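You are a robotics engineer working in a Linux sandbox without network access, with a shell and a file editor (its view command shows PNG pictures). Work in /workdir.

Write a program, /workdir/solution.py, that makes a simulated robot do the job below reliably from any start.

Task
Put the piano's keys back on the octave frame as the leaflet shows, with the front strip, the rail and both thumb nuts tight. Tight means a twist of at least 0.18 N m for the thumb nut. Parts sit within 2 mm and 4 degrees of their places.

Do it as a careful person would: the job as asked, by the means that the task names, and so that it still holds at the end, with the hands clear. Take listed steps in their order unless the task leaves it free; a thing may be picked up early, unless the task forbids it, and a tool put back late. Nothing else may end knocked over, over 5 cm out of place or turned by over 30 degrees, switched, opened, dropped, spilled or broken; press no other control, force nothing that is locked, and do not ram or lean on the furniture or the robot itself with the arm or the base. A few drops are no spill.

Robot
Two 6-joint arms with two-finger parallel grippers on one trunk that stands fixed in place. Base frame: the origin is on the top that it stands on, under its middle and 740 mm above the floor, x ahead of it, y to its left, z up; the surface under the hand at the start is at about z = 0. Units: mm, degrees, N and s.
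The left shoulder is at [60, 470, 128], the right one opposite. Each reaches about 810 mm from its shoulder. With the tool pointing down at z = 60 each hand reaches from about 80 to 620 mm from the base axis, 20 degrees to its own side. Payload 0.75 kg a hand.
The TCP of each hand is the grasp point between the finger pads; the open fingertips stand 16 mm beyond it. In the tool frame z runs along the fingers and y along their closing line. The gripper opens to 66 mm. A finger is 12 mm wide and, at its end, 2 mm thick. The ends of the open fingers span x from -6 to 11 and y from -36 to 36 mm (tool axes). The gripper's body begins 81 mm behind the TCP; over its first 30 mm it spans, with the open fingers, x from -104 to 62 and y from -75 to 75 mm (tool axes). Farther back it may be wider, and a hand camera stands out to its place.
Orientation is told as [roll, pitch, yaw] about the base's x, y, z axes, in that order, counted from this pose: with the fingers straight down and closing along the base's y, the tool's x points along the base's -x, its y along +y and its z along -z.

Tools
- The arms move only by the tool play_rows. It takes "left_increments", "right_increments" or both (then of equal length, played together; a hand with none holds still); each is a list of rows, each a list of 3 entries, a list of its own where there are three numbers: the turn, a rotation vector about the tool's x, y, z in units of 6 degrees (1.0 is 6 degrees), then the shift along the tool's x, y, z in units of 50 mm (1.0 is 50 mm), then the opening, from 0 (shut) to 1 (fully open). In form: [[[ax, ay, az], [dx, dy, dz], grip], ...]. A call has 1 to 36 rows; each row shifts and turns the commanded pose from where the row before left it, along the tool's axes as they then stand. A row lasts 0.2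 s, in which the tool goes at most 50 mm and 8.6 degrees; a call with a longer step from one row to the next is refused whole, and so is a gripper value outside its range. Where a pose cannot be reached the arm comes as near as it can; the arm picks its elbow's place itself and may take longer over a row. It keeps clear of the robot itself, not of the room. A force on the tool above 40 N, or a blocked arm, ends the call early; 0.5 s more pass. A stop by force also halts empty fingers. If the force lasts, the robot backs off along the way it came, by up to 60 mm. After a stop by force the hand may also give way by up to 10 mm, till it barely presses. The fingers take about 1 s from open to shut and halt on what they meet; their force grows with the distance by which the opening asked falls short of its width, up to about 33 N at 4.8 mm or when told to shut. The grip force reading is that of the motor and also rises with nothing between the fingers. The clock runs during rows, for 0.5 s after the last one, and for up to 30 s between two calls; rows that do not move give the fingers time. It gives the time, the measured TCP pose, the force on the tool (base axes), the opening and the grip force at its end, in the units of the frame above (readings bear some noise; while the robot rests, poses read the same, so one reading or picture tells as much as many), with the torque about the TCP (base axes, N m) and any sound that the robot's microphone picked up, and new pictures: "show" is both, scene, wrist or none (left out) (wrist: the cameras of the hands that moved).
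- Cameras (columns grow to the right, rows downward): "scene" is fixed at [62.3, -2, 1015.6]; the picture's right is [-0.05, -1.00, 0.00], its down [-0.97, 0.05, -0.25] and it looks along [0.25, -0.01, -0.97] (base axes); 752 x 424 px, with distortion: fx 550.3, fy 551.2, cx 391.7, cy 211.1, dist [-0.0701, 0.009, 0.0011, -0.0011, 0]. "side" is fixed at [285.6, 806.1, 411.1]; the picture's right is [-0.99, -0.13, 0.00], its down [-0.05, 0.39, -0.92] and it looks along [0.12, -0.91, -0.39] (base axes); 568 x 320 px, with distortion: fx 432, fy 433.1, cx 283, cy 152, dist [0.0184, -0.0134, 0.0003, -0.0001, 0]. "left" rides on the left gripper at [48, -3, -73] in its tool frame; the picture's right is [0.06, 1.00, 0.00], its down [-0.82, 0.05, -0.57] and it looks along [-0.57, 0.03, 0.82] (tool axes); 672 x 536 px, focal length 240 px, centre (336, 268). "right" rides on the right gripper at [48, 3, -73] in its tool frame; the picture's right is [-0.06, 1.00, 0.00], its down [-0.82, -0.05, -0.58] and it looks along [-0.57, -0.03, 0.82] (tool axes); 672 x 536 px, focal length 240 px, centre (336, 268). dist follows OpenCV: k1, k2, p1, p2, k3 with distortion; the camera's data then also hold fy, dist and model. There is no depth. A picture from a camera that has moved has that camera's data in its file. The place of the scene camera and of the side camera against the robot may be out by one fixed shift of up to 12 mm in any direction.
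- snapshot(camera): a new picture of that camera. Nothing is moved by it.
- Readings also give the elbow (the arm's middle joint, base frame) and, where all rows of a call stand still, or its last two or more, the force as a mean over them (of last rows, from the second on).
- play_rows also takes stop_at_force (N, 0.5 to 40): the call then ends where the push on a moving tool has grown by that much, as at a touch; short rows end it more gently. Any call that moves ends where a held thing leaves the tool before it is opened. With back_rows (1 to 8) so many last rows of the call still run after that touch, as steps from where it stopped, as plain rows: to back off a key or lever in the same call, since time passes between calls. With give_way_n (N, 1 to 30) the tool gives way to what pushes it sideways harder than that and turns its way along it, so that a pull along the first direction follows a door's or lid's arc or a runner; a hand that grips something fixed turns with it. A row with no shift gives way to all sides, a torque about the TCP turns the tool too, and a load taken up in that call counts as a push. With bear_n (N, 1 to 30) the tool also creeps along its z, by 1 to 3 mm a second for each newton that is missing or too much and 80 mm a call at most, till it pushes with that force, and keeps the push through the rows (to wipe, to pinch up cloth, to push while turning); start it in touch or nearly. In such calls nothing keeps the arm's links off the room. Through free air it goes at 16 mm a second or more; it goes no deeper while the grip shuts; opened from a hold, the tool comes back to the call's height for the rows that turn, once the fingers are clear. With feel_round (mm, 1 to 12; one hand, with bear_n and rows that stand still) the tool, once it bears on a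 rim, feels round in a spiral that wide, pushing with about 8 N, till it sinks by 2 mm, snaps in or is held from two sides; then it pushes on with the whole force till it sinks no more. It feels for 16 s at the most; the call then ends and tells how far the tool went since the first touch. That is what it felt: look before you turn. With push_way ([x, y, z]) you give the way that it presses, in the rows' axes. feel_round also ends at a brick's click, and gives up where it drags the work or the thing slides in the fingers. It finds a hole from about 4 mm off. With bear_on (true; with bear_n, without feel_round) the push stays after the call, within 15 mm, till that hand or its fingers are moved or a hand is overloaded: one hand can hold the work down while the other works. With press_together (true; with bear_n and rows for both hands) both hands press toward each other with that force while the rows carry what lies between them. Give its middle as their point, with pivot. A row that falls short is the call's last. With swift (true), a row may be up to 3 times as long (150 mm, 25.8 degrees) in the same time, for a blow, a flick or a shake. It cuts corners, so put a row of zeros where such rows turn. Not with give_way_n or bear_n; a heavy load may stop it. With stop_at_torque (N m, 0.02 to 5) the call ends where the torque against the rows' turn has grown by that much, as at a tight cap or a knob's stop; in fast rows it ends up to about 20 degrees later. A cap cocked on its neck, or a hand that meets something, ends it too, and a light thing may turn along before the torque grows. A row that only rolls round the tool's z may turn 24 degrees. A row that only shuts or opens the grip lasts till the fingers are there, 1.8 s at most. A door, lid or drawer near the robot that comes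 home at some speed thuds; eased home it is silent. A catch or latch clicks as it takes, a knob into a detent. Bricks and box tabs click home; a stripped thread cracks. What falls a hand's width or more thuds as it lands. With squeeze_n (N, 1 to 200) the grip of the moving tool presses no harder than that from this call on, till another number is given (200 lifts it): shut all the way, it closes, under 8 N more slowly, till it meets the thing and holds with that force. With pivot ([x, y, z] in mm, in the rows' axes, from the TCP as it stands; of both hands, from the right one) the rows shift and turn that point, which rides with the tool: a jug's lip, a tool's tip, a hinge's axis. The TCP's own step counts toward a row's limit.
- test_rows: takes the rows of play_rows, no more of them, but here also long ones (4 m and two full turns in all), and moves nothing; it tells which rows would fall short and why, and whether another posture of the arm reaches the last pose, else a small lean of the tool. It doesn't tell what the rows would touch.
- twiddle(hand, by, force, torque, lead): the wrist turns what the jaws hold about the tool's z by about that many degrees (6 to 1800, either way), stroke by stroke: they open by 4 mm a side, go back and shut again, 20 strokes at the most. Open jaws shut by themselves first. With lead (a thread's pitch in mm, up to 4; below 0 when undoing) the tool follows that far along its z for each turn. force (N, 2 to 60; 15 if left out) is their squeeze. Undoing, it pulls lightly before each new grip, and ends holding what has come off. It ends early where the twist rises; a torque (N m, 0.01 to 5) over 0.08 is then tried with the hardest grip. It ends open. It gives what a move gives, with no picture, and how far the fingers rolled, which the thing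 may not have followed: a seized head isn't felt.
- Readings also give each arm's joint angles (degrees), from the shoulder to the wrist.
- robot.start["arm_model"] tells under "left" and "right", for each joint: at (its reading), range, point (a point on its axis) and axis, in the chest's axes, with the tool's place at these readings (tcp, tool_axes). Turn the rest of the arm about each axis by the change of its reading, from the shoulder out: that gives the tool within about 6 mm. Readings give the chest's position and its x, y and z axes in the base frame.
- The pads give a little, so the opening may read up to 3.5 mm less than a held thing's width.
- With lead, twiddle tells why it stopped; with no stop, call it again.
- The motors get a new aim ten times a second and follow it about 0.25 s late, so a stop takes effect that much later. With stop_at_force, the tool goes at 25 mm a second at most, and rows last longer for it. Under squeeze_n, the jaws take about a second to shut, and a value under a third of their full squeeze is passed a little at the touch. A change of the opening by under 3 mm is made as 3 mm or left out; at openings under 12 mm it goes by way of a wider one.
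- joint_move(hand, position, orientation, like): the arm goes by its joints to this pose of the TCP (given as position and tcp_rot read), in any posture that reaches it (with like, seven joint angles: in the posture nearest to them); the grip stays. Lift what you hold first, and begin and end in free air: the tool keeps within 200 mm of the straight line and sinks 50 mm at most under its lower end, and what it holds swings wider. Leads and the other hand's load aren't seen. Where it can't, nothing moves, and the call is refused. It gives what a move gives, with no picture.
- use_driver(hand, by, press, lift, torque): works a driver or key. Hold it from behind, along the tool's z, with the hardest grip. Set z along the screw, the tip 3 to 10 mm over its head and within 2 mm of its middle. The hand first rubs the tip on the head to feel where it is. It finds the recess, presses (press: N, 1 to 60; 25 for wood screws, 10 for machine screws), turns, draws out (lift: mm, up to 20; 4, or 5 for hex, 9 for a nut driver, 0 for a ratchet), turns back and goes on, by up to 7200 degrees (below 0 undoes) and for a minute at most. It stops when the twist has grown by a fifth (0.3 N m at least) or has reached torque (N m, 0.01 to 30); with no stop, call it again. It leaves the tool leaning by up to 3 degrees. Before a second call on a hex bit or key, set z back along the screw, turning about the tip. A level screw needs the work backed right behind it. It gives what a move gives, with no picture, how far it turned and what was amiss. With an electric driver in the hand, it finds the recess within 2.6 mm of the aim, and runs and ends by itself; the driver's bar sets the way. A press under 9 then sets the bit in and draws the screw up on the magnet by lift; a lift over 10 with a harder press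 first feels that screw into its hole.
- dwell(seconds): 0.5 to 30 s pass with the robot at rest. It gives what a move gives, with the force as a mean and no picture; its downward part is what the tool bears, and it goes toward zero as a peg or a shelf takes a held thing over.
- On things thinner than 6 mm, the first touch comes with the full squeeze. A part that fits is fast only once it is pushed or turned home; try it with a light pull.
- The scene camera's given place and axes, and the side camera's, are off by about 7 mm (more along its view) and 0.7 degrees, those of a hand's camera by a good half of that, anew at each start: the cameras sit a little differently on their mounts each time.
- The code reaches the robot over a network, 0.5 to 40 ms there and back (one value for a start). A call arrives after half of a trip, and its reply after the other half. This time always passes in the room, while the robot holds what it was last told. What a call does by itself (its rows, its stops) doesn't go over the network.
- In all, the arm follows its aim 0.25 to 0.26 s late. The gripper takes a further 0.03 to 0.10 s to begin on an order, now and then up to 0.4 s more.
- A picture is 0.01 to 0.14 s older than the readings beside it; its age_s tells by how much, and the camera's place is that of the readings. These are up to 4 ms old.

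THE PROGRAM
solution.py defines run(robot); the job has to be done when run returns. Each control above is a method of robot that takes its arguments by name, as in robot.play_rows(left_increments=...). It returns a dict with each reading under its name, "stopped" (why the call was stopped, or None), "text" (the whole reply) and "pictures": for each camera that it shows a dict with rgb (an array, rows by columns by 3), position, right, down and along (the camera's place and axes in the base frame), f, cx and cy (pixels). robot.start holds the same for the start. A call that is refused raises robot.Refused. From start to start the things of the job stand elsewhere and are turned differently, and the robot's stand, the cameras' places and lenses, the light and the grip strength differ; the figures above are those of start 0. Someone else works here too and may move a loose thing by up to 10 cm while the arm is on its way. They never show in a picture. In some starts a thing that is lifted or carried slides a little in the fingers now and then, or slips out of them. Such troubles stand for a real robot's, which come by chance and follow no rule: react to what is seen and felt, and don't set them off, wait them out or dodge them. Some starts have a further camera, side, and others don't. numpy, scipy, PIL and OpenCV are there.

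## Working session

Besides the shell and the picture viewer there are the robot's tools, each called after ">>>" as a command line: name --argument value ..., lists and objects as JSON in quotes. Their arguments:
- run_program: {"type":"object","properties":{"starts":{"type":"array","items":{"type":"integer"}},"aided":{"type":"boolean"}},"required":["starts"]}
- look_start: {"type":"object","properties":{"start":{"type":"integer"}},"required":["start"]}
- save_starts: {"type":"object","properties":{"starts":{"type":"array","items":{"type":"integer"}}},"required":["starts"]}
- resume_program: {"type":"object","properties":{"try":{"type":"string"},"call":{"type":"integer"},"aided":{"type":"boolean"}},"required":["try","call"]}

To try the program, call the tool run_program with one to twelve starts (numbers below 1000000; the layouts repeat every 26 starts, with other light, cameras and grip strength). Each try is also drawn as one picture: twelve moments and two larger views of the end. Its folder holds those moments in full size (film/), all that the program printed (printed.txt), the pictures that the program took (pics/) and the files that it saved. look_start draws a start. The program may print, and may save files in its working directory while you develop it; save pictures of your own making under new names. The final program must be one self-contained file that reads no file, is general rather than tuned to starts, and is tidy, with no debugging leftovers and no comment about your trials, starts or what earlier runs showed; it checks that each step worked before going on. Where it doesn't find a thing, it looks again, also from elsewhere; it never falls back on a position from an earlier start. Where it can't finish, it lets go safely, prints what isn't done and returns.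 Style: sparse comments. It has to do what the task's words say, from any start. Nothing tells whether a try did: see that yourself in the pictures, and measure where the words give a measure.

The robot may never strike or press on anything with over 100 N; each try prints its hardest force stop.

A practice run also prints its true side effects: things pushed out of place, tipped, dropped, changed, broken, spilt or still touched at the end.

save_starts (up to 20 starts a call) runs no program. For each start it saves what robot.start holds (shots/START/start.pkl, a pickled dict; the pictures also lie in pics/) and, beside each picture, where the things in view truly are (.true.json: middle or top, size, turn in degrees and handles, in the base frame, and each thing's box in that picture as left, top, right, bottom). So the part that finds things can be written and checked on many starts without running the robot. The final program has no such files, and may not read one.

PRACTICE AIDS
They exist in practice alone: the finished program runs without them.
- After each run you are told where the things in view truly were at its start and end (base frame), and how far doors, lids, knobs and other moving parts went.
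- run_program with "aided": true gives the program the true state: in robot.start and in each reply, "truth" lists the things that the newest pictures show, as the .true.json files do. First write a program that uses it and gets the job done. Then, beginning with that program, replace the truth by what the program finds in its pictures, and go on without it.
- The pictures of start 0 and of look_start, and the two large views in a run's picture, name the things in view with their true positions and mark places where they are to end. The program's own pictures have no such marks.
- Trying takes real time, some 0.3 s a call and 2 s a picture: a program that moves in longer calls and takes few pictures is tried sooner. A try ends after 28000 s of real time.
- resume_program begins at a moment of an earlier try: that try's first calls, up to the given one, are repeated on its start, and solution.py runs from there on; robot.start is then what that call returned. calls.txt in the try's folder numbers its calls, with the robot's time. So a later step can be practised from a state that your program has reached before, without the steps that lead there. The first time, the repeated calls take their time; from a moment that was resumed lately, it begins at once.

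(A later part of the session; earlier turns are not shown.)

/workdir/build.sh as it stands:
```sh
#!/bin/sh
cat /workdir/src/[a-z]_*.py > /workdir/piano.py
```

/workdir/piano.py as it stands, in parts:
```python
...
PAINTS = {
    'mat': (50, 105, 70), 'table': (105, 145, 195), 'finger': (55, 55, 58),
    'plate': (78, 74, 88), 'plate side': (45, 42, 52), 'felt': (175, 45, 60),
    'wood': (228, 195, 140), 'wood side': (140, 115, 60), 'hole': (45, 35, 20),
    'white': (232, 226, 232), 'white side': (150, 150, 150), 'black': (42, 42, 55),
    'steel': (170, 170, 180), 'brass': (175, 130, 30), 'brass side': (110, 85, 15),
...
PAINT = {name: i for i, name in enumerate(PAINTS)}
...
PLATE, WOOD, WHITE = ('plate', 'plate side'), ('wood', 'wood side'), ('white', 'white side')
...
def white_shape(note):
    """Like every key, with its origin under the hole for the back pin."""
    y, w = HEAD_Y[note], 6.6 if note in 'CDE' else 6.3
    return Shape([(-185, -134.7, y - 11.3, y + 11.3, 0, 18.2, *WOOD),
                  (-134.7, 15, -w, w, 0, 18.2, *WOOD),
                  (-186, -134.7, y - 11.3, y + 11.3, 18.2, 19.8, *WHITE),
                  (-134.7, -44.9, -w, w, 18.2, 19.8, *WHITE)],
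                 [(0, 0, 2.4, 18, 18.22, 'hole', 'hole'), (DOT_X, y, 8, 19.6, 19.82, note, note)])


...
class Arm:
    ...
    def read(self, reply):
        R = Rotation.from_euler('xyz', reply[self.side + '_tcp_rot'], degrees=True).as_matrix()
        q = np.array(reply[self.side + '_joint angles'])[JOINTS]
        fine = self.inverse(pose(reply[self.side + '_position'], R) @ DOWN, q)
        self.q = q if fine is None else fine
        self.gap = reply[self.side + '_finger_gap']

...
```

```bash
cd /workdir; cat src/c_view.py src/d_scene.py; cat dev/t1.py dev/util.py
```

```text
# ---------------------------------------------------------------- pictures

# The outline of a finger as its camera sees it: (x, y beyond the pad, z) in the tool's axes.
FINGER = np.array([(-36, 12, -70), (-36, 8.5, -50), (0.1, -0.1, 15.2), (10.1, 0.2, 16.2),
                   (18, 23.4, -29.5), (25, 23.4, -40), (25, 300, -40), (-36, 300, -70)])
FINGER_EDGES = np.array([(FINGER[3], (15, 14.5, -12)), (FINGER[2], FINGER[3]), ((-6, 1.6, -1), FINGER[2])])


class View:
    def __init__(self, arm, picture):
        self.arm = arm
        q = arm.inverse(camera_pose(picture) @ inv(arm.read_mount), arm.q)
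        if q is not None:
            arm.q = q
        self.T = arm.pose @ arm.mount
        self.f, self.middle = picture['f'], np.array([picture['cx'] - 0.5, picture['cy'] + 0.2])
        rgb = picture['rgb'].astype(np.float32)
        self.size = np.array(rgb.shape[1::-1])
        self.log = np.log(cv2.GaussianBlur(rgb, (0, 0), 0.7) + 25)
        self.light = cv2.GaussianBlur((rgb / 255) ** 1.5, (0, 0), 0.7)
        self.gap = arm.gap
        self.mask_fingers()

    def mask_fingers(self):
        mask = np.zeros(self.size[::-1], np.uint8)
        for s in (-1, 1):
            finger = (FINGER + [0, self.gap / 2, 0]) * [1, s, 1]
            outline = self.project(finger, self.arm.mount)[0].astype(np.int32)
            cv2.fillPoly(mask, [outline], 1)
        mask[[0, -1]] = mask[:, [0, -1]] = 1
        self.clear = cv2.dilate(mask, np.ones((7, 7), np.uint8)) == 0

    def project(self, points, T=None):
        c = apply(inv(self.T if T is None else T), points)
        return self.middle + self.f * c[:, :2] / np.maximum(c[:, 2:], 1), c[:, 2]

    def shows(self, uv):
        x, y = np.clip(uv, 0, self.size - 1).astype(int).T
        return self.clear[y, x]

    def rays(self, uv):
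        return np.c_[(uv - self.middle) / self.f, np.ones(len(uv))] @ self.T[:3, :3].T

    def outline(self, points, ways, T=None):
        """Pixels, edge normals, depths, pixels per mm, and how a point's shift moves its edge."""
        T = self.T if T is None else T
        uv, depth = self.project(points, T)
        along = (self.project(points + 0.1 * ways, T)[0] - uv) / 0.1
        scale = norm(along, axis=1) + 1e-9
        normal = along[:, ::-1] * [1, -1] / scale[:, None]
        slope = np.c_[self.f * normal, -(normal * (uv - self.middle)).sum(1)] @ T[:3, :3].T
        return uv, normal, depth, scale, slope / np.maximum(depth, 1)[:, None]

    def find_edges(self, uv, normal, paint_a, paint_b, reach):
        """How far along its normal each edge from paint b to paint a lies, and how clear it is."""
        steps = np.arange(-reach - 1.5, reach + 1.6, 0.5)
        spots = (uv[:, None] + steps[:, None] * normal[:, None]
                 + np.array([-1.5, 0, 1.5])[:, None, None, None] * (normal[:, ::-1] * [1, -1])[:, None])
        spots = spots.reshape(3 * len(uv), -1, 2).astype(np.float32)

        def gradient(image):
            values = cv2.remap(image, spots, None, cv2.INTER_LINEAR, borderMode=cv2.BORDER_REPLICATE)
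            values = values.reshape(3, len(uv), -1, 3).mean(0)
            return values[:, 2:] - values[:, :-2]

        steps, each = steps[1:-1], np.arange(len(uv))
        hue = np.eye(3) - 0.7 / 3
        seen, expected = gradient(self.log) @ hue, (COLOURS[paint_a] - COLOURS[paint_b]) @ hue
        score = np.einsum('nkc,nc->nk', seen, expected / norm(expected, axis=1, keepdims=True))
        score *= np.maximum(score, 0) / (norm(seen, axis=2) + 1e-4)
        k = (score * np.exp(-0.5 * (steps / reach) ** 2))[:, 2:-2].argmax(1) + 2
        strength = score[each, k]
        seen = gradient(self.light)
        peak = np.einsum('nkc,nc->nk', seen, seen[each, k])
        for _ in range(2):
            k = k + (peak[each, k + 1] > peak[each, k]) - (peak[each, k - 1] > peak[each, k])
            k = np.clip(k, 1, len(steps) - 2)
        a, b, c = (peak[each, k + i] for i in (-1, 0, 1))
        found = steps[k] + 0.5 * np.clip(0.5 * (a - c) / np.minimum(a - 2 * b + c, -1e-12), -1, 1)
        return found, np.clip((strength - 0.015) / 0.06, 0, 1)


def solve_edges(J, found, weight, prior, sofar, reach):
    """Robust least squares for the step that moves the model's edges onto the found ones."""
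    step = np.zeros(J.shape[1])
    noise = max(1.2, reach / 2)
    for i in range(7):
        width = max(0.5, reach / 1.5 / 1.3 ** i)
        w = weight / (1 + ((found - J @ step) / width) ** 2) ** 2 / noise ** 2
        information = J.T @ (J * w[:, None]) + prior
        step = np.linalg.solve(information, J.T @ (w * found) - prior @ sofar)
    return step, information, (abs(found - J @ step) < 1) * (weight > 0.1)


def twist_columns(slope, points, centre):
    return np.c_[slope, np.radians(np.cross(points - centre, slope))]


def calibrate_mount(view):
    """Finds where the camera sits on its hand, from the fingertips against the table."""
    points, ways = [], []
    for s in (-1, 1):
        for a, b in (FINGER_EDGES + [0, view.gap / 2, 0]) * [1, s, 1]:
            points.append(a + np.linspace(0.2, 0.8, 10)[:, None] * (b - a))
            ways.append(np.tile(s * (b - a) / norm(b - a), (10, 1)))
    points, ways = np.vstack(points), np.vstack(ways)
    start = view.arm.read_mount
    blue = view.log[..., 2] - 0.7 * view.log[..., 0]
    normal = view.outline(points, ways, start)[1]
    tries = np.mgrid[-13:13:21j, -13:13:21j, -13:13:21j].reshape(3, -1).T
    uv = view.project((points - tries[:, None]).reshape(-1, 3), start)[0].reshape(len(tries), -1, 2)
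    outside, inside = (blue[tuple(np.round(uv + d * normal).astype(int).T[::-1])] for d in (3, -3))
    x = np.r_[tries[(outside - inside).mean(0).argmax()], 0, 0, 0]
    prior = np.diag(np.array([4, 4, 4, 0.35, 0.35, 0.35]) ** -2.0) * 0.1
    table, finger = (np.full(len(points), PAINT[name]) for name in ('table', 'finger'))
    for reach in (5, 3, 2):
        mount = nudged(start, x, start[:3, 3])
        uv, normal, _, _, slope = view.outline(points, ways, mount)
        found, weight = view.find_edges(uv, normal, table, finger, reach)
        J = -twist_columns(slope, points, mount[:3, 3])
        step, _, good = solve_edges(J, found, weight, prior, x, reach)
        x += step
    if good.mean() < 0.7:
        return False
    view.arm.mount = nudged(start, x, start[:3, 3])
    return True


# ---------------------------------------------------------------- the model of the scene

# How far a part may be from where it is believed: shifts and turns in its carrier's axes.
LYING = 3, 3, 0.1, 0.05, 0.05, 2
SEATED = 0.3, 0.3, 0.3, 0.2, 0.2, 0.15
HELD = 3, 0.6, 1.5, 0.7, 2, 0.5
ANYHOW = 3, 3, 4, 3, 3, 2


class Scene:
    def __init__(self, arms):
        self.arms = arms
        self.frame = None
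        self.mat = None
        self.parts = []
        # Covariance of both arms' joint offsets and of the frame's x, y and heading.
        self.doubt = np.diag(np.array([1, 1, 1, 3, 3, 3] * 2 + [30, 30, 6.0]) ** 2)

    def on_mat(self, points, margin=0.0):
        if self.mat is None:
            return np.ones(len(points), bool)
        place, half = self.mat
        return (abs(apply(inv(place), points)[:, :2]) < half + margin).all(1)

    def cast(self, view, uv, things):
        """Depth, paint and thing (-1 for the ground) at these pixels."""
        eye, rays = view.T[:3, 3], view.rays(uv)
        fall = np.maximum(-rays[:, 2], 1e-3)
        mat = self.on_mat(eye + rays * ((eye[2] - MAT_TOP) / fall)[:, None])
        depth = (eye[2] - MAT_TOP * mat + 0.5) / fall
        paint, owner = np.where(mat, PAINT['mat'], PAINT['table']), np.full(len(uv), -1)
        for i, thing in enumerate(things):
            T = thing.pose
            d, p = thing.shape.cast(apply(inv(T), eye), rays @ T[:3, :3])
            nearer = d < depth
            depth[nearer], paint[nearer], owner[nearer] = d[nearer], p[nearer], i
        return depth, paint, owner

    def edges(self, view, things):
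        """Points on the edges that the picture should show."""
        poses = [thing.pose for thing in things]
        points = np.vstack([apply(T, t.shape.points) for t, T in zip(things, poses)])
        ways = np.vstack([t.shape.ways @ T[:3, :3].T for t, T in zip(things, poses)])
        owner = np.repeat(np.arange(len(things)), [len(t.shape.lots) for t in things])
        lots = np.concatenate([t.shape.lots for t in things])
        uv, normal, depth, scale, slope = view.outline(points, ways)
        k = np.flatnonzero((depth > 20) & view.shows(uv) & (scale > 0.2) & (lots < scale * 0.3))
        spots = uv[k] + np.array([0.3, -0.3, 1.7, -1.7])[:, None, None] * normal[k]
        met, paint, _ = (a.reshape(4, -1) for a in self.cast(view, spots.reshape(-1, 2), things))
        shown = ((abs(met[:2].min(0) - depth[k]) < 0.012 * depth[k])
                 & (paint[0] != paint[1]) & (paint[:2] == paint[2:]).all(0))
        k = k[shown]
        return points[k], uv[k], normal[k], slope[k], owner[k], paint[0, shown], paint[1, shown]

    def things_for(self, view):
        return [self.frame] + [p for p in self.parts if p.carrier in (None, self.frame, view.arm)]

    def fit(self, view, reaches=(8, 5, 3, 2), free=None, things=None):
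        """Moves the arm's offsets and the things until their edges lie on the picture's.
        Returns for each thing the share of its edges that was found, and their number."""
        arm, frame, free = view.arm, self.frame, free or {}
        things = things or self.things_for(view)
        own = slice(0, 6) if arm is self.arms[0] else slice(6, 12)
        moved = inv(arm.last_seen) @ arm.pose
        doubt = self.doubt + np.diag([0] * 12 + [0.01, 0.01, 1e-4])
        doubt[own, own] += np.eye(6) * (0.002 + (norm(moved[:3, 3]) + 3 * norm(angles(moved))) / 1e4)
        spreads = [free.get(p, {None: LYING, frame: SEATED, arm: HELD}[p.carrier]) for p in things[1:]]
        prior = block_diag(inv(doubt), np.diag(np.ravel(spreads) ** -2.0))
        offsets, places = [a.offset for a in self.arms], [t.place for t in things]

        def assume(x):
            for a, offset, change in zip(self.arms, offsets, (x[:6], x[6:12])):
                a.offset = offset + change
            twists = np.r_[x[12:14], 0, 0, 0, x[14:]].reshape(-1, 6)
            for thing, place, twist in zip(things, places, twists):
                thing.place = nudged(place, twist, apply(place, thing.shape.centre))
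            view.T = arm.pose @ arm.mount

        x = np.zeros(len(prior))
        assume(x)
        for reach in reaches:
            points, uv, normal, slope, owner, paint_a, paint_b = self.edges(view, things)
            if len(points) < 20:
                assume(0 * x)
                return {thing: (0.0, 0) for thing in things}
            found, weight = view.find_edges(uv, normal, paint_a, paint_b, reach)
            tool, joints = arm.forward(arm.q + arm.offset)
            J = np.zeros((len(points), len(x)))
            J[:, own] = -twist_columns(slope, points, tool[:3, 3]) @ joints
            for i, thing in enumerate(things):
                k = owner == i
                if thing is frame or thing.carrier is frame:
                    J[k, 12:15] = twist_columns(slope[k], points[k], frame.centre)[:, [0, 1, 5]]
                if thing.carrier is arm:
                    J[k, own] = 0
                if i:
                    axes = thing.carrier.pose[:3, :3] if thing.carrier else np.eye(3)
                    J[k, 9 + 6 * i:15 + 6 * i] = (
                        twist_columns(slope[k], points[k], thing.centre) @ block_diag(axes, axes))
            step, information, good = solve_edges(J, found, weight, prior, x, reach)
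            x += step
            assume(x)
        match = {t: (good[owner == i].sum() / max(1, (owner == i).sum()), (owner == i).sum())
                 for i, t in enumerate(things)}
        standing = [things[i].carrier is not arm for i in owner]
        if good[standing].sum() < 0.45 * sum(standing):
            assume(0 * x)
            return {thing: (0.0, count) for thing, (_, count) in match.items()}
        for thing, place in zip(things[1:], places[1:]):
            share, count = match[thing]
            if share < 0.5 or count < 12 or (thing.carrier is frame and thing not in free):
                thing.place = place
        self.doubt, arm.last_seen = inv(information)[:15, :15], arm.pose
        return match


from util import *
ims=[];stats=[]
for f in sorted(glob.glob('runs/011_*/log.pkl')):
    st,out=pickle.load(open(f,'rb'));sid=f.split('start')[1].split('/')[0]
    arms=[Arm(types.SimpleNamespace(start=st),s) for s in('left','right')];sc=Scene(arms)
    th=truth_parts(json.load(open(f'shots/{sid}/pics/000_scene.true.json'))['things']);sc.frame=th[0];sc.parts=th[1:];F0=sc.frame.pose
    sc.mat=(F0@shift(34),np.array([171,400]));sc.doubt[12:,12:]=np.diag([1,1,.3])
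    for a in arms: a.read(out[0]);ok=calibrate_mount(View(a,out[0]['pictures'][a.side]));print(sid,ok,a.mount[:3,3])
    for k in(3,2,4):
      for a in arms:
        a.read(out[k]);v=View(a,out[k]['pictures'][a.side]);t=time.time()
        if k==3:
            red=v.log[...,0]-v.log[...,1];best=-9;P=apply(F0,[(x,y,36) for x in(-71.4,-16.4,93.5) for y in np.linspace(-80,80,9)]);Q=apply(F0,[(x,y,36) for x in(-71.4,-16.4,93.5) for y in(-92,92)]*3)
            for d in np.mgrid[-6:6:17j,-6:6:17j,-6:6:7j].reshape(3,-1).T:
                T=a.forward(a.q+np.r_[0,0,0,d])[0]@a.mount;u=v.project(np.r_[P,Q],T)[0].clip(0,535).astype(int);r=np.minimum(red[u[:,1],u[:,0]],.8);s=r[:27].sum()-r[27:].sum()*.5
                if s>best: best=s;bd=d
            a.offset=np.r_[0,0,0,bd];m=sc.fit(v,(16,12,8,5,3,2))
        else: m=sc.fit(v)
        print(' ',k,a.side[0],a.offset,' '.join(f'{p.kind[:2]}{s*10:.0f}' for p,(s,c) in m.items() if c>12),round(time.time()-t,1))
        if sid in('13','9') and k>2: ims.append(draw(sc,v,1)[:330])
        uv=np.mgrid[4:668:2,4:300:2].reshape(2,-1).T.astype(float);uv=uv[v.shows(uv)];T=sc.things_for(v)
        pa=np.array([sc.cast(v,uv+d,T)[1] for d in((0,0),(1.5,1.5),(-1.5,1.5),(1.5,-1.5),(-1.5,-1.5))]);ok=(pa==pa[0]).all(0)
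        g=v.T[:3,3]+v.rays(uv)*(v.T[2,3]/-v.rays(uv)[:,2:]);ok&=sc.on_mat(g,40)&(g[:,0]<520)
        u=uv[ok].astype(int);stats.append((sid,a.side,k,pa[0][ok],v.log[u[:,1],u[:,0]]))
pickle.dump(stats,open('tmp/stats.pkl','wb'));sheet(ims,2)
import sys,pickle,glob,types,json,time;sys.path.insert(0,'/workdir')
import piano
from piano import *
np.set_printoptions(precision=2,suppress=True,linewidth=200)
DOT=dict(zip(['red','orange','yellow','green','blue','purple','pink'],'CDEFGAB'))
def truth_parts(things):
    out=[]
    for t in things:
        n=t['name'];T=pose([*t['centre'][:2],12])@turn(z=t['yaw']+90)
        if n=='octave frame': T[2,3]=0;k='frame'
        elif 'dot' in n: k=DOT[n.split('-')[0]];T=T@shift(85.5,-HEAD_Y[k])
        else: k={'black piano key':'black','key rail':'rail','front strip':'strip','thumb nut':'nut'}[n]
        if k=='black': T=T@shift(59.2)
        if k in('rail','strip'): T=T@turn(z=90)
        out.append(Part(k,T))
    return out
def draw(scene,v,S=1.5,things=None):
    im=(np.exp(v.log)-25)[...,::-1].clip(0,255);im[~v.clear]=im[~v.clear]*.8+[0,0,40];im=cv2.resize(im.astype('u1'),None,fx=S,fy=S,interpolation=cv2.INTER_CUBIC)
    pts,uv,n,sl,own,pa,pb=scene.edges(v,things or scene.things_for(v))
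    if len(uv):
        d,w=v.find_edges(uv,n,pa,pb,2)
        for p,ok in zip(uv,(abs(d)<1)&(w>.1)): cv2.circle(im,tuple(np.round((p+.5)*S*8-4).astype(int)),7,(255,255,0) if ok else (255,0,255),-1,cv2.LINE_AA,3)
    return im
def sheet(ims,cols,f='/workdir/tmp/a.jpg'):
    ims=list(ims)
    while len(ims)%cols: ims.append(ims[0]*0)
    cv2.imwrite(f,np.vstack([np.hstack(ims[i:i+cols]) for i in range(0,len(ims),cols)]),[1,88])
```

View /workdir/start0/pics/000_scene.png

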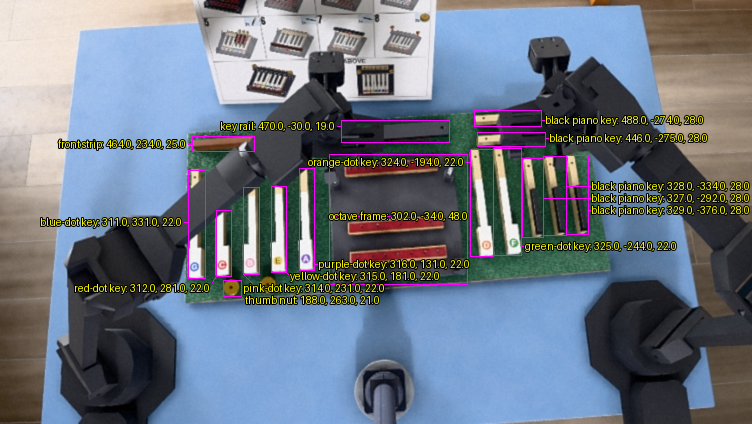

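```bash
cd /workdir; ./build.sh; PYTHONPATH=dev python dev/t1.py > tmp/t1.txt; tail -20 tmp/t1.txt; cat ex.py; cat solution.py
```

```text
import numpy as np, pickle, os, time
from scipy.spatial.transform import Rotation as Rot
R0=np.diag([-1.,1,-1])
def rpy(r): return Rot.from_euler('xyz',r,degrees=True).as_matrix()@R0
def to_rpy(R): return Rot.from_matrix(R@R0).as_euler('xyz',degrees=True)
LOG=[]
KNOWN=('t:','left_','right_','chest','left joints allow','right joints allow')
def extra(o): return [l for l in o['text'].split('\n') if not l.startswith(KNOWN)]
class Arm:
    def __init__(s,robot,side):
        s.r=robot;s.side=side;s.last=robot.start
        s.p=np.array(robot.start[side+'_position']);s.R=rpy(robot.start[side+'_tcp_rot']);s.g=1.0
    def go(s,p,R=None,step=25,still=1,quiet=False,**kw):
        p=np.array(p,float)
        if R is None: R=s.R
        rv=Rot.from_matrix(s.R.T@R).as_rotvec()
        n=max(1,int(np.ceil(max(np.linalg.norm(p-s.p)/step,np.degrees(np.linalg.norm(rv))/7))))
        rows=[];Rc=s.R.copy();dR=Rot.from_rotvec(rv/n).as_matrix()
        for i in range(n):
            rows.append([list(np.degrees(rv/n)/6),list(Rc.T@(p-s.p)/n/50),s.g]);Rc=Rc@dR
        rows+=[[[0,0,0],[0,0,0],s.g]]*still
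        for i in range(0,len(rows),36):
            o=s.r.play_rows(**{s.side+'_increments':rows[i:i+36]},**kw)
        s.p=p;s.R=R;s.last=o
        if o['stopped'] or 'out of reach' in o['text']: s.p=np.array(o[s.side+'_position']);s.R=rpy(o[s.side+'_tcp_rot'])
        LOG.append(('go',s.side,p,R,{k:v for k,v in o.items() if k!='pictures'}))
        if not quiet or extra(o): print(s.side,'cmd',p.round(1),to_rpy(R).round(1),'got',o[s.side+'_position'],o[s.side+'_tcp_rot'],'F',o[s.side+'_force'],o[s.side+'_finger_gap'],o['stopped'],o['t'],extra(o),[k for k in o if not k.startswith(KNOWN) and k not in('t','text','stopped','pictures','truth')])
        return o
    def grip(s,g,**kw):
        s.g=g; return s.go(s.p,s.R,still=2,**kw)
    def snap(s,tag):
        o=s.r.snapshot(camera=s.side); LOG.append(('snap',s.side,tag,o)); return o
import sys; sys.path.insert(0,'/workdir')
from ex import *
def run(robot):
    out=[];S=('left','right');cur={s:(np.array(robot.start[s+'_position']),rpy(robot.start[s+'_tcp_rot'])) for s in S}
    def both(p,r,g=1,n=10):
        kw={}
        for s,m in zip(S,(1,-1)):
            p0,R=cur[s];p1=np.array(p)*[1,m,1];R1=rpy(np.array(r)*[m,1,m]);rv=Rot.from_matrix(R.T@R1).as_rotvec();rows=[]
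            for i in range(n): rows.append([list(np.degrees(rv/n)/6),list(R.T@(p1-p0)/n/50),g]);R=R@Rot.from_rotvec(rv/n).as_matrix()
            kw[s+'_increments']=rows+[[[0,0,0],[0,0,0],g]];cur[s]=(p1,R1)
        o=robot.play_rows(show='wrist',**kw);out.append(o);print(o['t'],o['stopped'],extra(o))
    both([70,230,150],[0,25,0])
    both([70,230,150],[0,25,0],g=.2,n=4)
    both([200,240,250],[0,0,0],n=7)
    both([300,130,300],[0,0,0],n=6)
    both([350,260,290],[0,-12,0],n=6)
    pickle.dump((robot.start,out),open('log.pkl','wb'))Traceback (most recent call last):
  File "/workdir/dev/t1.py", line 1, in <module>
    from util import *
  File "/workdir/dev/util.py", line 2, in <module>
    import piano
  File "/workdir/piano.py", line 7, in <module>
    import cv2
ModuleNotFoundError: No module named 'cv2'
```

```bash
cd /workdir; echo $PYTHONPATH; python dev/t1.py > tmp/t1.txt; tail -20 tmp/t1.txt
```

```text
  2 l [ 0.19  0.72 -0.21 -2.55  0.48  4.75] fr7 C9 E8 G9 A8 B9 st10 nu8 0.2
  2 r [-1.01 -0.02 -0.04  1.61 -0.24  1.01] fr7 bl9 D9 bl9 E10 F9 bl9 bl9 A9 bl9 ra6 0.2
  4 l [ 0.4   0.67 -0.24 -2.42  0.39  5.06] fr8 C10 E10 G10 A10 B10 st10 ra8 0.2
  4 r [-0.88 -0.1   0.01  1.73 -0.33  1.05] fr9 bl10 D10 bl10 F10 bl10 bl9 A10 bl9 st10 ra8 0.2
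5 True [ 51.09  -4.15 -79.86]
5 True [ 54.99   5.27 -75.92]
  3 l [-1.06  0.45 -0.38  0.38  1.41 -2.28] fr9 C9 bl10 D9 bl10 E9 F9 G9 bl7 A9 bl10 B9 st10 ra10 nu7 0.8
  3 r [ 0.09  0.94 -0.87 -1.34  0.56 -0.61] fr9 C10 bl10 D9 bl10 E9 F9 bl10 G9 bl8 A9 bl10 B10 st9 ra10 0.8
  2 l [-1.1   0.59 -0.44  0.19  1.45 -2.16] fr6 C9 D10 E8 G8 A6 B8 st10 nu7 0.3
  2 r [ 0.02  0.77 -0.4  -1.41  0.36 -0.62] fr9 bl9 D8 bl9 E9 F9 bl10 bl9 A9 bl9 ra8 0.3
  4 l [-0.78  0.65 -0.57  0.38  1.23 -1.74] fr7 C10 E5 G10 A10 bl8 B10 st10 ra9 0.2
  4 r [ 0.19  0.65 -0.41 -1.31  0.22 -0.53] fr9 bl10 D10 bl9 F10 bl10 bl9 A10 bl10 st8 ra8 0.2
9 True [ 49.07  -3.72 -75.48]
9 True [ 45.2    5.29 -74.21]
  3 l [ 1.15  0.2   0.17 -3.73 -0.47  0.8 ] fr10 C9 bl10 D9 E10 F10 G9 bl8 A9 bl9 B9 st9 ra10 nu8 0.7
  3 r [ 1.42  1.03 -1.11 -5.21  0.34 -3.74] fr9 C10 bl10 D9 bl9 E9 F9 bl9 G10 bl9 A9 bl10 B10 ra10 0.9
  2 l [ 1.11  0.27  0.09 -3.84 -0.51  0.79] fr7 C9 D9 E9 G9 A8 B10 st6 nu8 0.2
  2 r [ 1.49  1.05 -0.88 -5.38  0.22 -3.74] fr8 bl10 D9 bl9 F9 bl10 bl9 A9 bl10 ra9 0.3
  4 l [ 1.31  0.26  0.04 -3.68 -0.49  1.04] fr7 C10 E10 G10 A10 B10 st9 ra10 0.2
  4 r [ 1.72  1.01 -0.92 -5.27  0.31 -3.59] fr8 bl10 D10 bl9 F10 bl10 bl8 bl10 st10 ra10 0.2
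```

View /workdir/tmp/a.jpg

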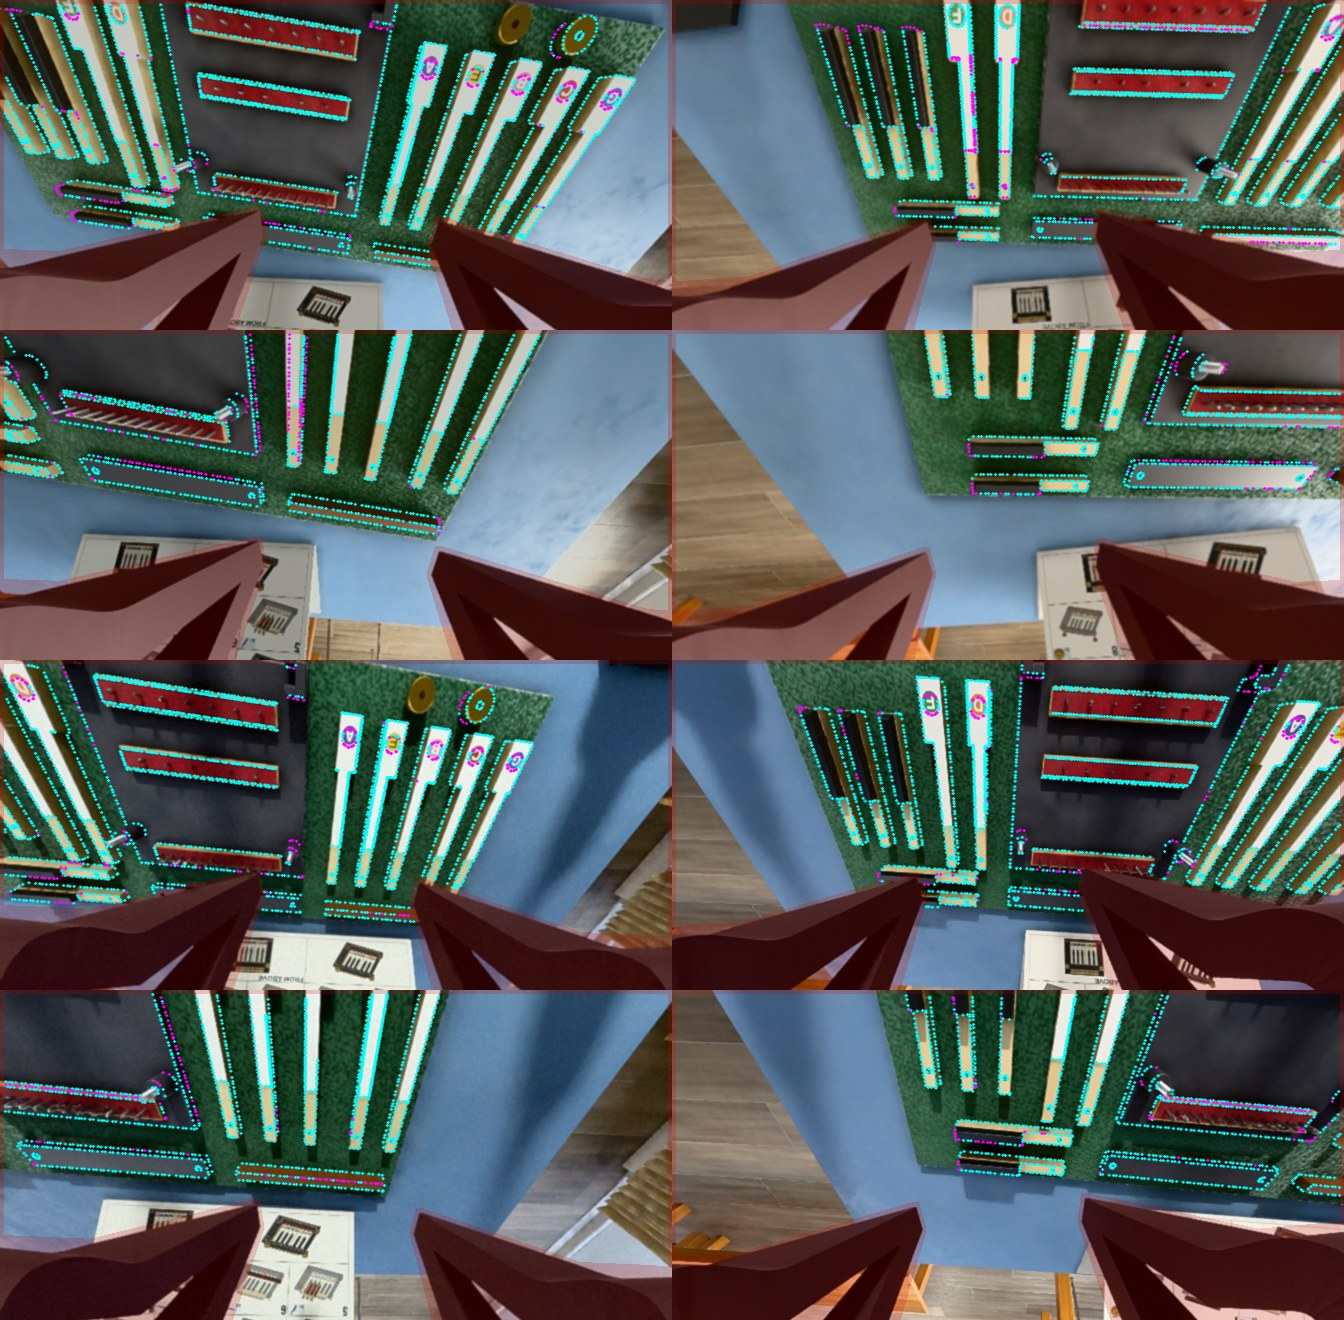

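```bash
cd /workdir; cat > dev/t2.py <<'E'
from util import *
stats=pickle.load(open('tmp/stats.pkl','rb'))
names=list(PAINTS)
for n in names:
    rows=[]
    for sid,side,k,pa,lg in stats:
        m=pa==PAINT[n]
        if m.sum()>8: rows.append(np.r_[np.median(lg[m],0),np.percentile(lg[m].mean(1),[5,95])])
    if rows:
        r=np.array(rows);med=np.median(r[:,:3],0)
        rg=r[:,0]-r[:,1];bg=r[:,2]-r[:,1];l=r[:,:3].mean(1)
        print(f'{n:11s} n{len(r):3d} rgb',(np.exp(med)-25).round(0),'r-g',np.percentile(rg,[2,50,98]),'b-g',np.percentile(bg,[2,50,98]),'L',np.percentile(l,[2,50,98]),'inpic',np.median(r[:,3:],0))
E
python dev/t2.py
cat >> dev/t1.py <<'E'
E
sed -e 's/^        uv=np.mgrid.*$/        if k==2:\n          for p in sc.parts:\n            if p.kind in WHITES and m[p][0]>.7 and m[p][1]>40:\n              g=np.mgrid[-190:-130:.25,-15:15:.25];P=np.c_[g[0].ravel(),g[1].ravel()+HEAD_Y[p.kind],np.full(g[0].size,19.8)];u=v.project(apply(p.pose,P))[0]\n              if v.shows(u).all(): dots.setdefault(p.kind,[]).append(cv2.remap(np.exp(v.log)-25,u.reshape(240,120,2).astype("f4"),None,cv2.INTER_CUBIC)[::-1,::-1,::-1].clip(0,255))\n        continue/' -e 's/^ims=\[\];/dots={};ims=[];/' -e 's/^pickle.dump.*/print({k:len(d) for k,d in dots.items()});sheet([np.mean(dots[k],0) for k in dots]+[d[i%len(d)] for i in(0,3) for d in dots.values()],len(dots))/' -e 's/for k in(3,2,4)/for k in(3,2)/' dev/t1.py > dev/t3.py; python dev/t3.py | tail -1
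```

```text
mat         n 48 rgb [50. 81. 52.] r-g [-0.55 -0.37 -0.27] b-g [-0.44 -0.29 -0.13] L [4.07 4.46 4.8 ] inpic [3.93 4.94]
table       n 48 rgb [115. 150. 185.] r-g [-0.34 -0.21 -0.17] b-g [0.12 0.17 0.23] L [4.9  5.15 5.37] inpic [4.68 5.26]
plate       n 48 rgb [80. 76. 78.] r-g [-0.1   0.02  0.06] b-g [-0.04  0.01  0.1 ] L [4.16 4.63 4.89] inpic [4.12 4.86]
plate side  n 48 rgb [25. 23. 20.] r-g [-0.24  0.02  0.19] b-g [-0.26 -0.05  0.13] L [3.54 3.84 4.43] inpic [3.41 4.39]
felt        n 48 rgb [133.  39.  40.] r-g [0.65 0.87 1.14] b-g [-0.06  0.02  0.14] L [4.07 4.49 4.79] inpic [4.21 4.82]
wood        n 48 rgb [228. 207. 163.] r-g [-0.02  0.09  0.14] b-g [-0.26 -0.19 -0.15] L [5.24 5.41 5.55] inpic [5.35 5.45]
wood side   n 48 rgb [123. 103.  62.] r-g [0.02 0.15 0.2 ] b-g [-0.63 -0.39 -0.24] L [4.15 4.77 5.12] inpic [4.37 5.07]
white       n 48 rgb [233. 234. 223.] r-g [-0.11  0.01  0.05] b-g [-0.06 -0.03  0.02] L [5.33 5.54 5.63] inpic [5.52 5.56]
black       n 32 rgb [53. 51. 45.] r-g [-0.07  0.03  0.11] b-g [-0.19 -0.03  0.08] L [3.81 4.32 4.94] inpic [3.73 4.64]
steel       n 26 rgb [187. 189. 182.] r-g [-0.12  0.    0.04] b-g [-0.05 -0.    0.06] L [5.12 5.36 5.56] inpic [5.18 5.52]
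brass       n 15 rgb [123.  95.   5.] r-g [0.11 0.22 0.3 ] b-g [-1.4  -1.3  -1.03] L [4.07 4.41 4.86] inpic [4.36 4.54]
brass side  n  7 rgb [36. 50.  5.] r-g [-0.3  -0.16  0.16] b-g [-1.02 -0.84 -0.75] L [3.8  3.95 4.29] inpic [3.72 4.15]
brown       n 30 rgb [168. 112.  80.] r-g [0.02 0.23 0.37] b-g [-0.4  -0.2  -0.02] L [4.49 4.93 5.61] inpic [4.87 5.  ]
brown side  n 32 rgb [85. 47. 15.] r-g [0.29 0.4  0.45] b-g [-0.74 -0.61 -0.44] L [3.76 4.21 4.61] inpic [4.02 4.36]
C           n 16 rgb [210. 156. 152.] r-g [0.16 0.28 0.36] b-g [-0.05 -0.02  0.04] L [5.04 5.29 5.38] inpic [4.93 5.47]
D           n 24 rgb [234. 194. 169.] r-g [0.07 0.18 0.23] b-g [-0.17 -0.1  -0.04] L [5.21 5.41 5.52] inpic [5.24 5.51]
E           n 23 rgb [198. 180.  82.] r-g [0.01 0.13 0.18] b-g [-1.01 -0.63 -0.41] L [4.9  5.12 5.34] inpic [4.83 5.31]
F           n 18 rgb [172. 208. 167.] r-g [-0.2  -0.14 -0.09] b-g [-0.21 -0.18 -0.13] L [5.2  5.33 5.47] inpic [5.1  5.54]
G           n 16 rgb [166. 182. 213.] r-g [-0.18 -0.08 -0.01] b-g [0.11 0.15 0.2 ] L [5.11 5.35 5.45] inpic [5.13 5.47]
A           n 25 rgb [187. 167. 202.] r-g [-0.03  0.08  0.16] b-g [0.08 0.16 0.28] L [5.06 5.36 5.57] inpic [5.06 5.53]
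B           n 18 rgb [222. 195. 205.] r-g [0.03 0.12 0.18] b-g [-0.01  0.03  0.08] L [5.27 5.45 5.55] inpic [5.35 5.51]
{'C': 7, 'E': 8, 'A': 7, 'B': 8, 'D': 9, 'F': 8, 'G': 5}[ WARN:0@18.924] global loadsave.cpp:1063 imwrite_ Unsupported depth image for selected encoder is fallbacked to CV_8U.
```

View /workdir/tmp/a.jpg

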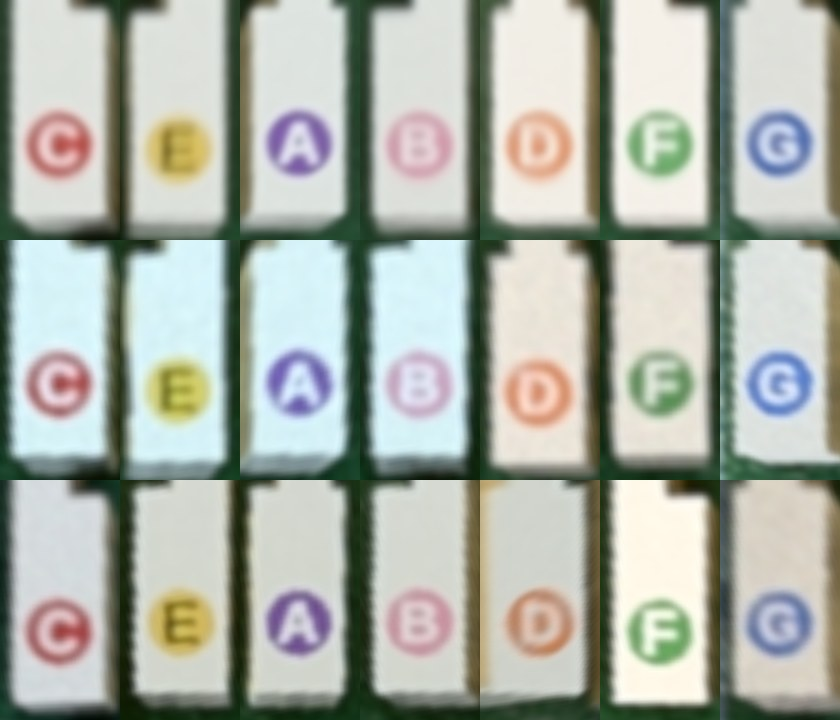

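```bash
cd /workdir; cat > tmp/f.py <<'E'
import pickle,cv2,numpy as np
ims=[]
for s in (9,1):
    st,out=pickle.load(open(f'runs/011_start{s}/log.pkl','rb'))
    for k in (2,):
        for side in('left','right'):
            im=out[k]['pictures'][side]['rgb'][...,::-1]
            ims.append(cv2.resize(im[40:220,180:500],None,fx=2.4,fy=2.4,interpolation=cv2.INTER_CUBIC))
cv2.imwrite('tmp/a.jpg',np.vstack([np.hstack(ims[:2]),np.hstack(ims[2:])]))
E
python tmp/f.py
```

```text
(no output)
```

View /workdir/tmp/a.jpg

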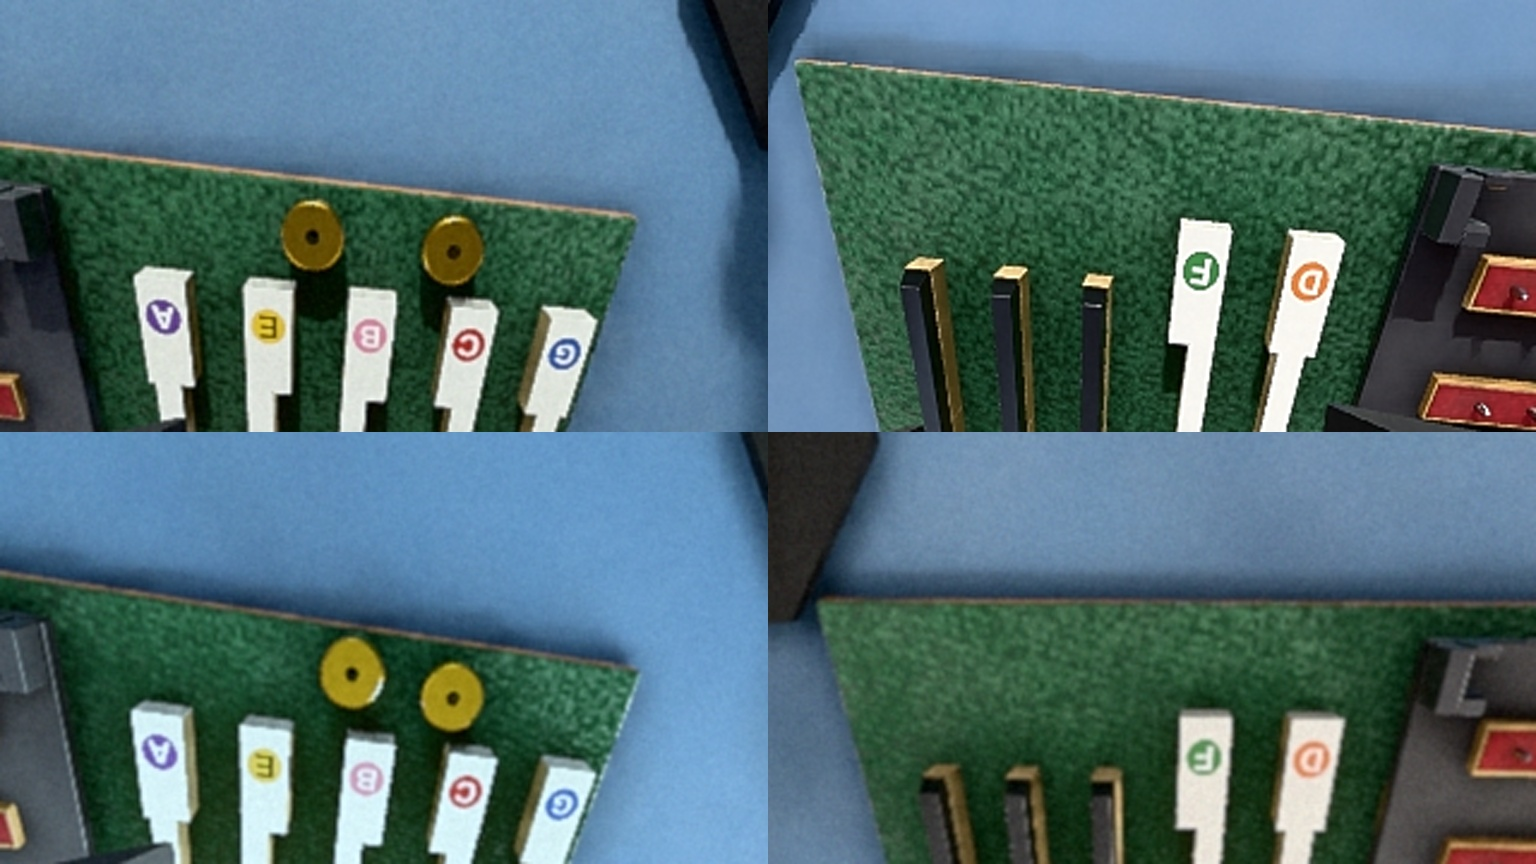

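```bash
cd /workdir; python - <<'E'
s=open('src/a_geometry.py').read()
s=s.replace("""                  (-186, -134.7, y - 11.3, y + 11.3, 18.2, 19.8, *WHITE),""","""                  (-186, -185, y - 11.3, y + 11.3, 0, 18.2, *WHITE),
                  (-186, -134.7, y - 11.3, y + 11.3, 18.2, 19.8, *WHITE),""")
open('src/a_geometry.py','w').write(s)
E
./build.sh; sed -i 's/(DOT_X, y, 8, 19.6/(DOT_X, y, .1, 19.6/' piano.py; python dev/t3.py | tail -1; ./build.sh
```

```text
{'C': 7, 'E': 7, 'A': 7, 'B': 8, 'D': 9, 'F': 8, 'G': 5}[ WARN:0@14.254] global loadsave.cpp:1063 imwrite_ Unsupported depth image for selected encoder is fallbacked to CV_8U.
```

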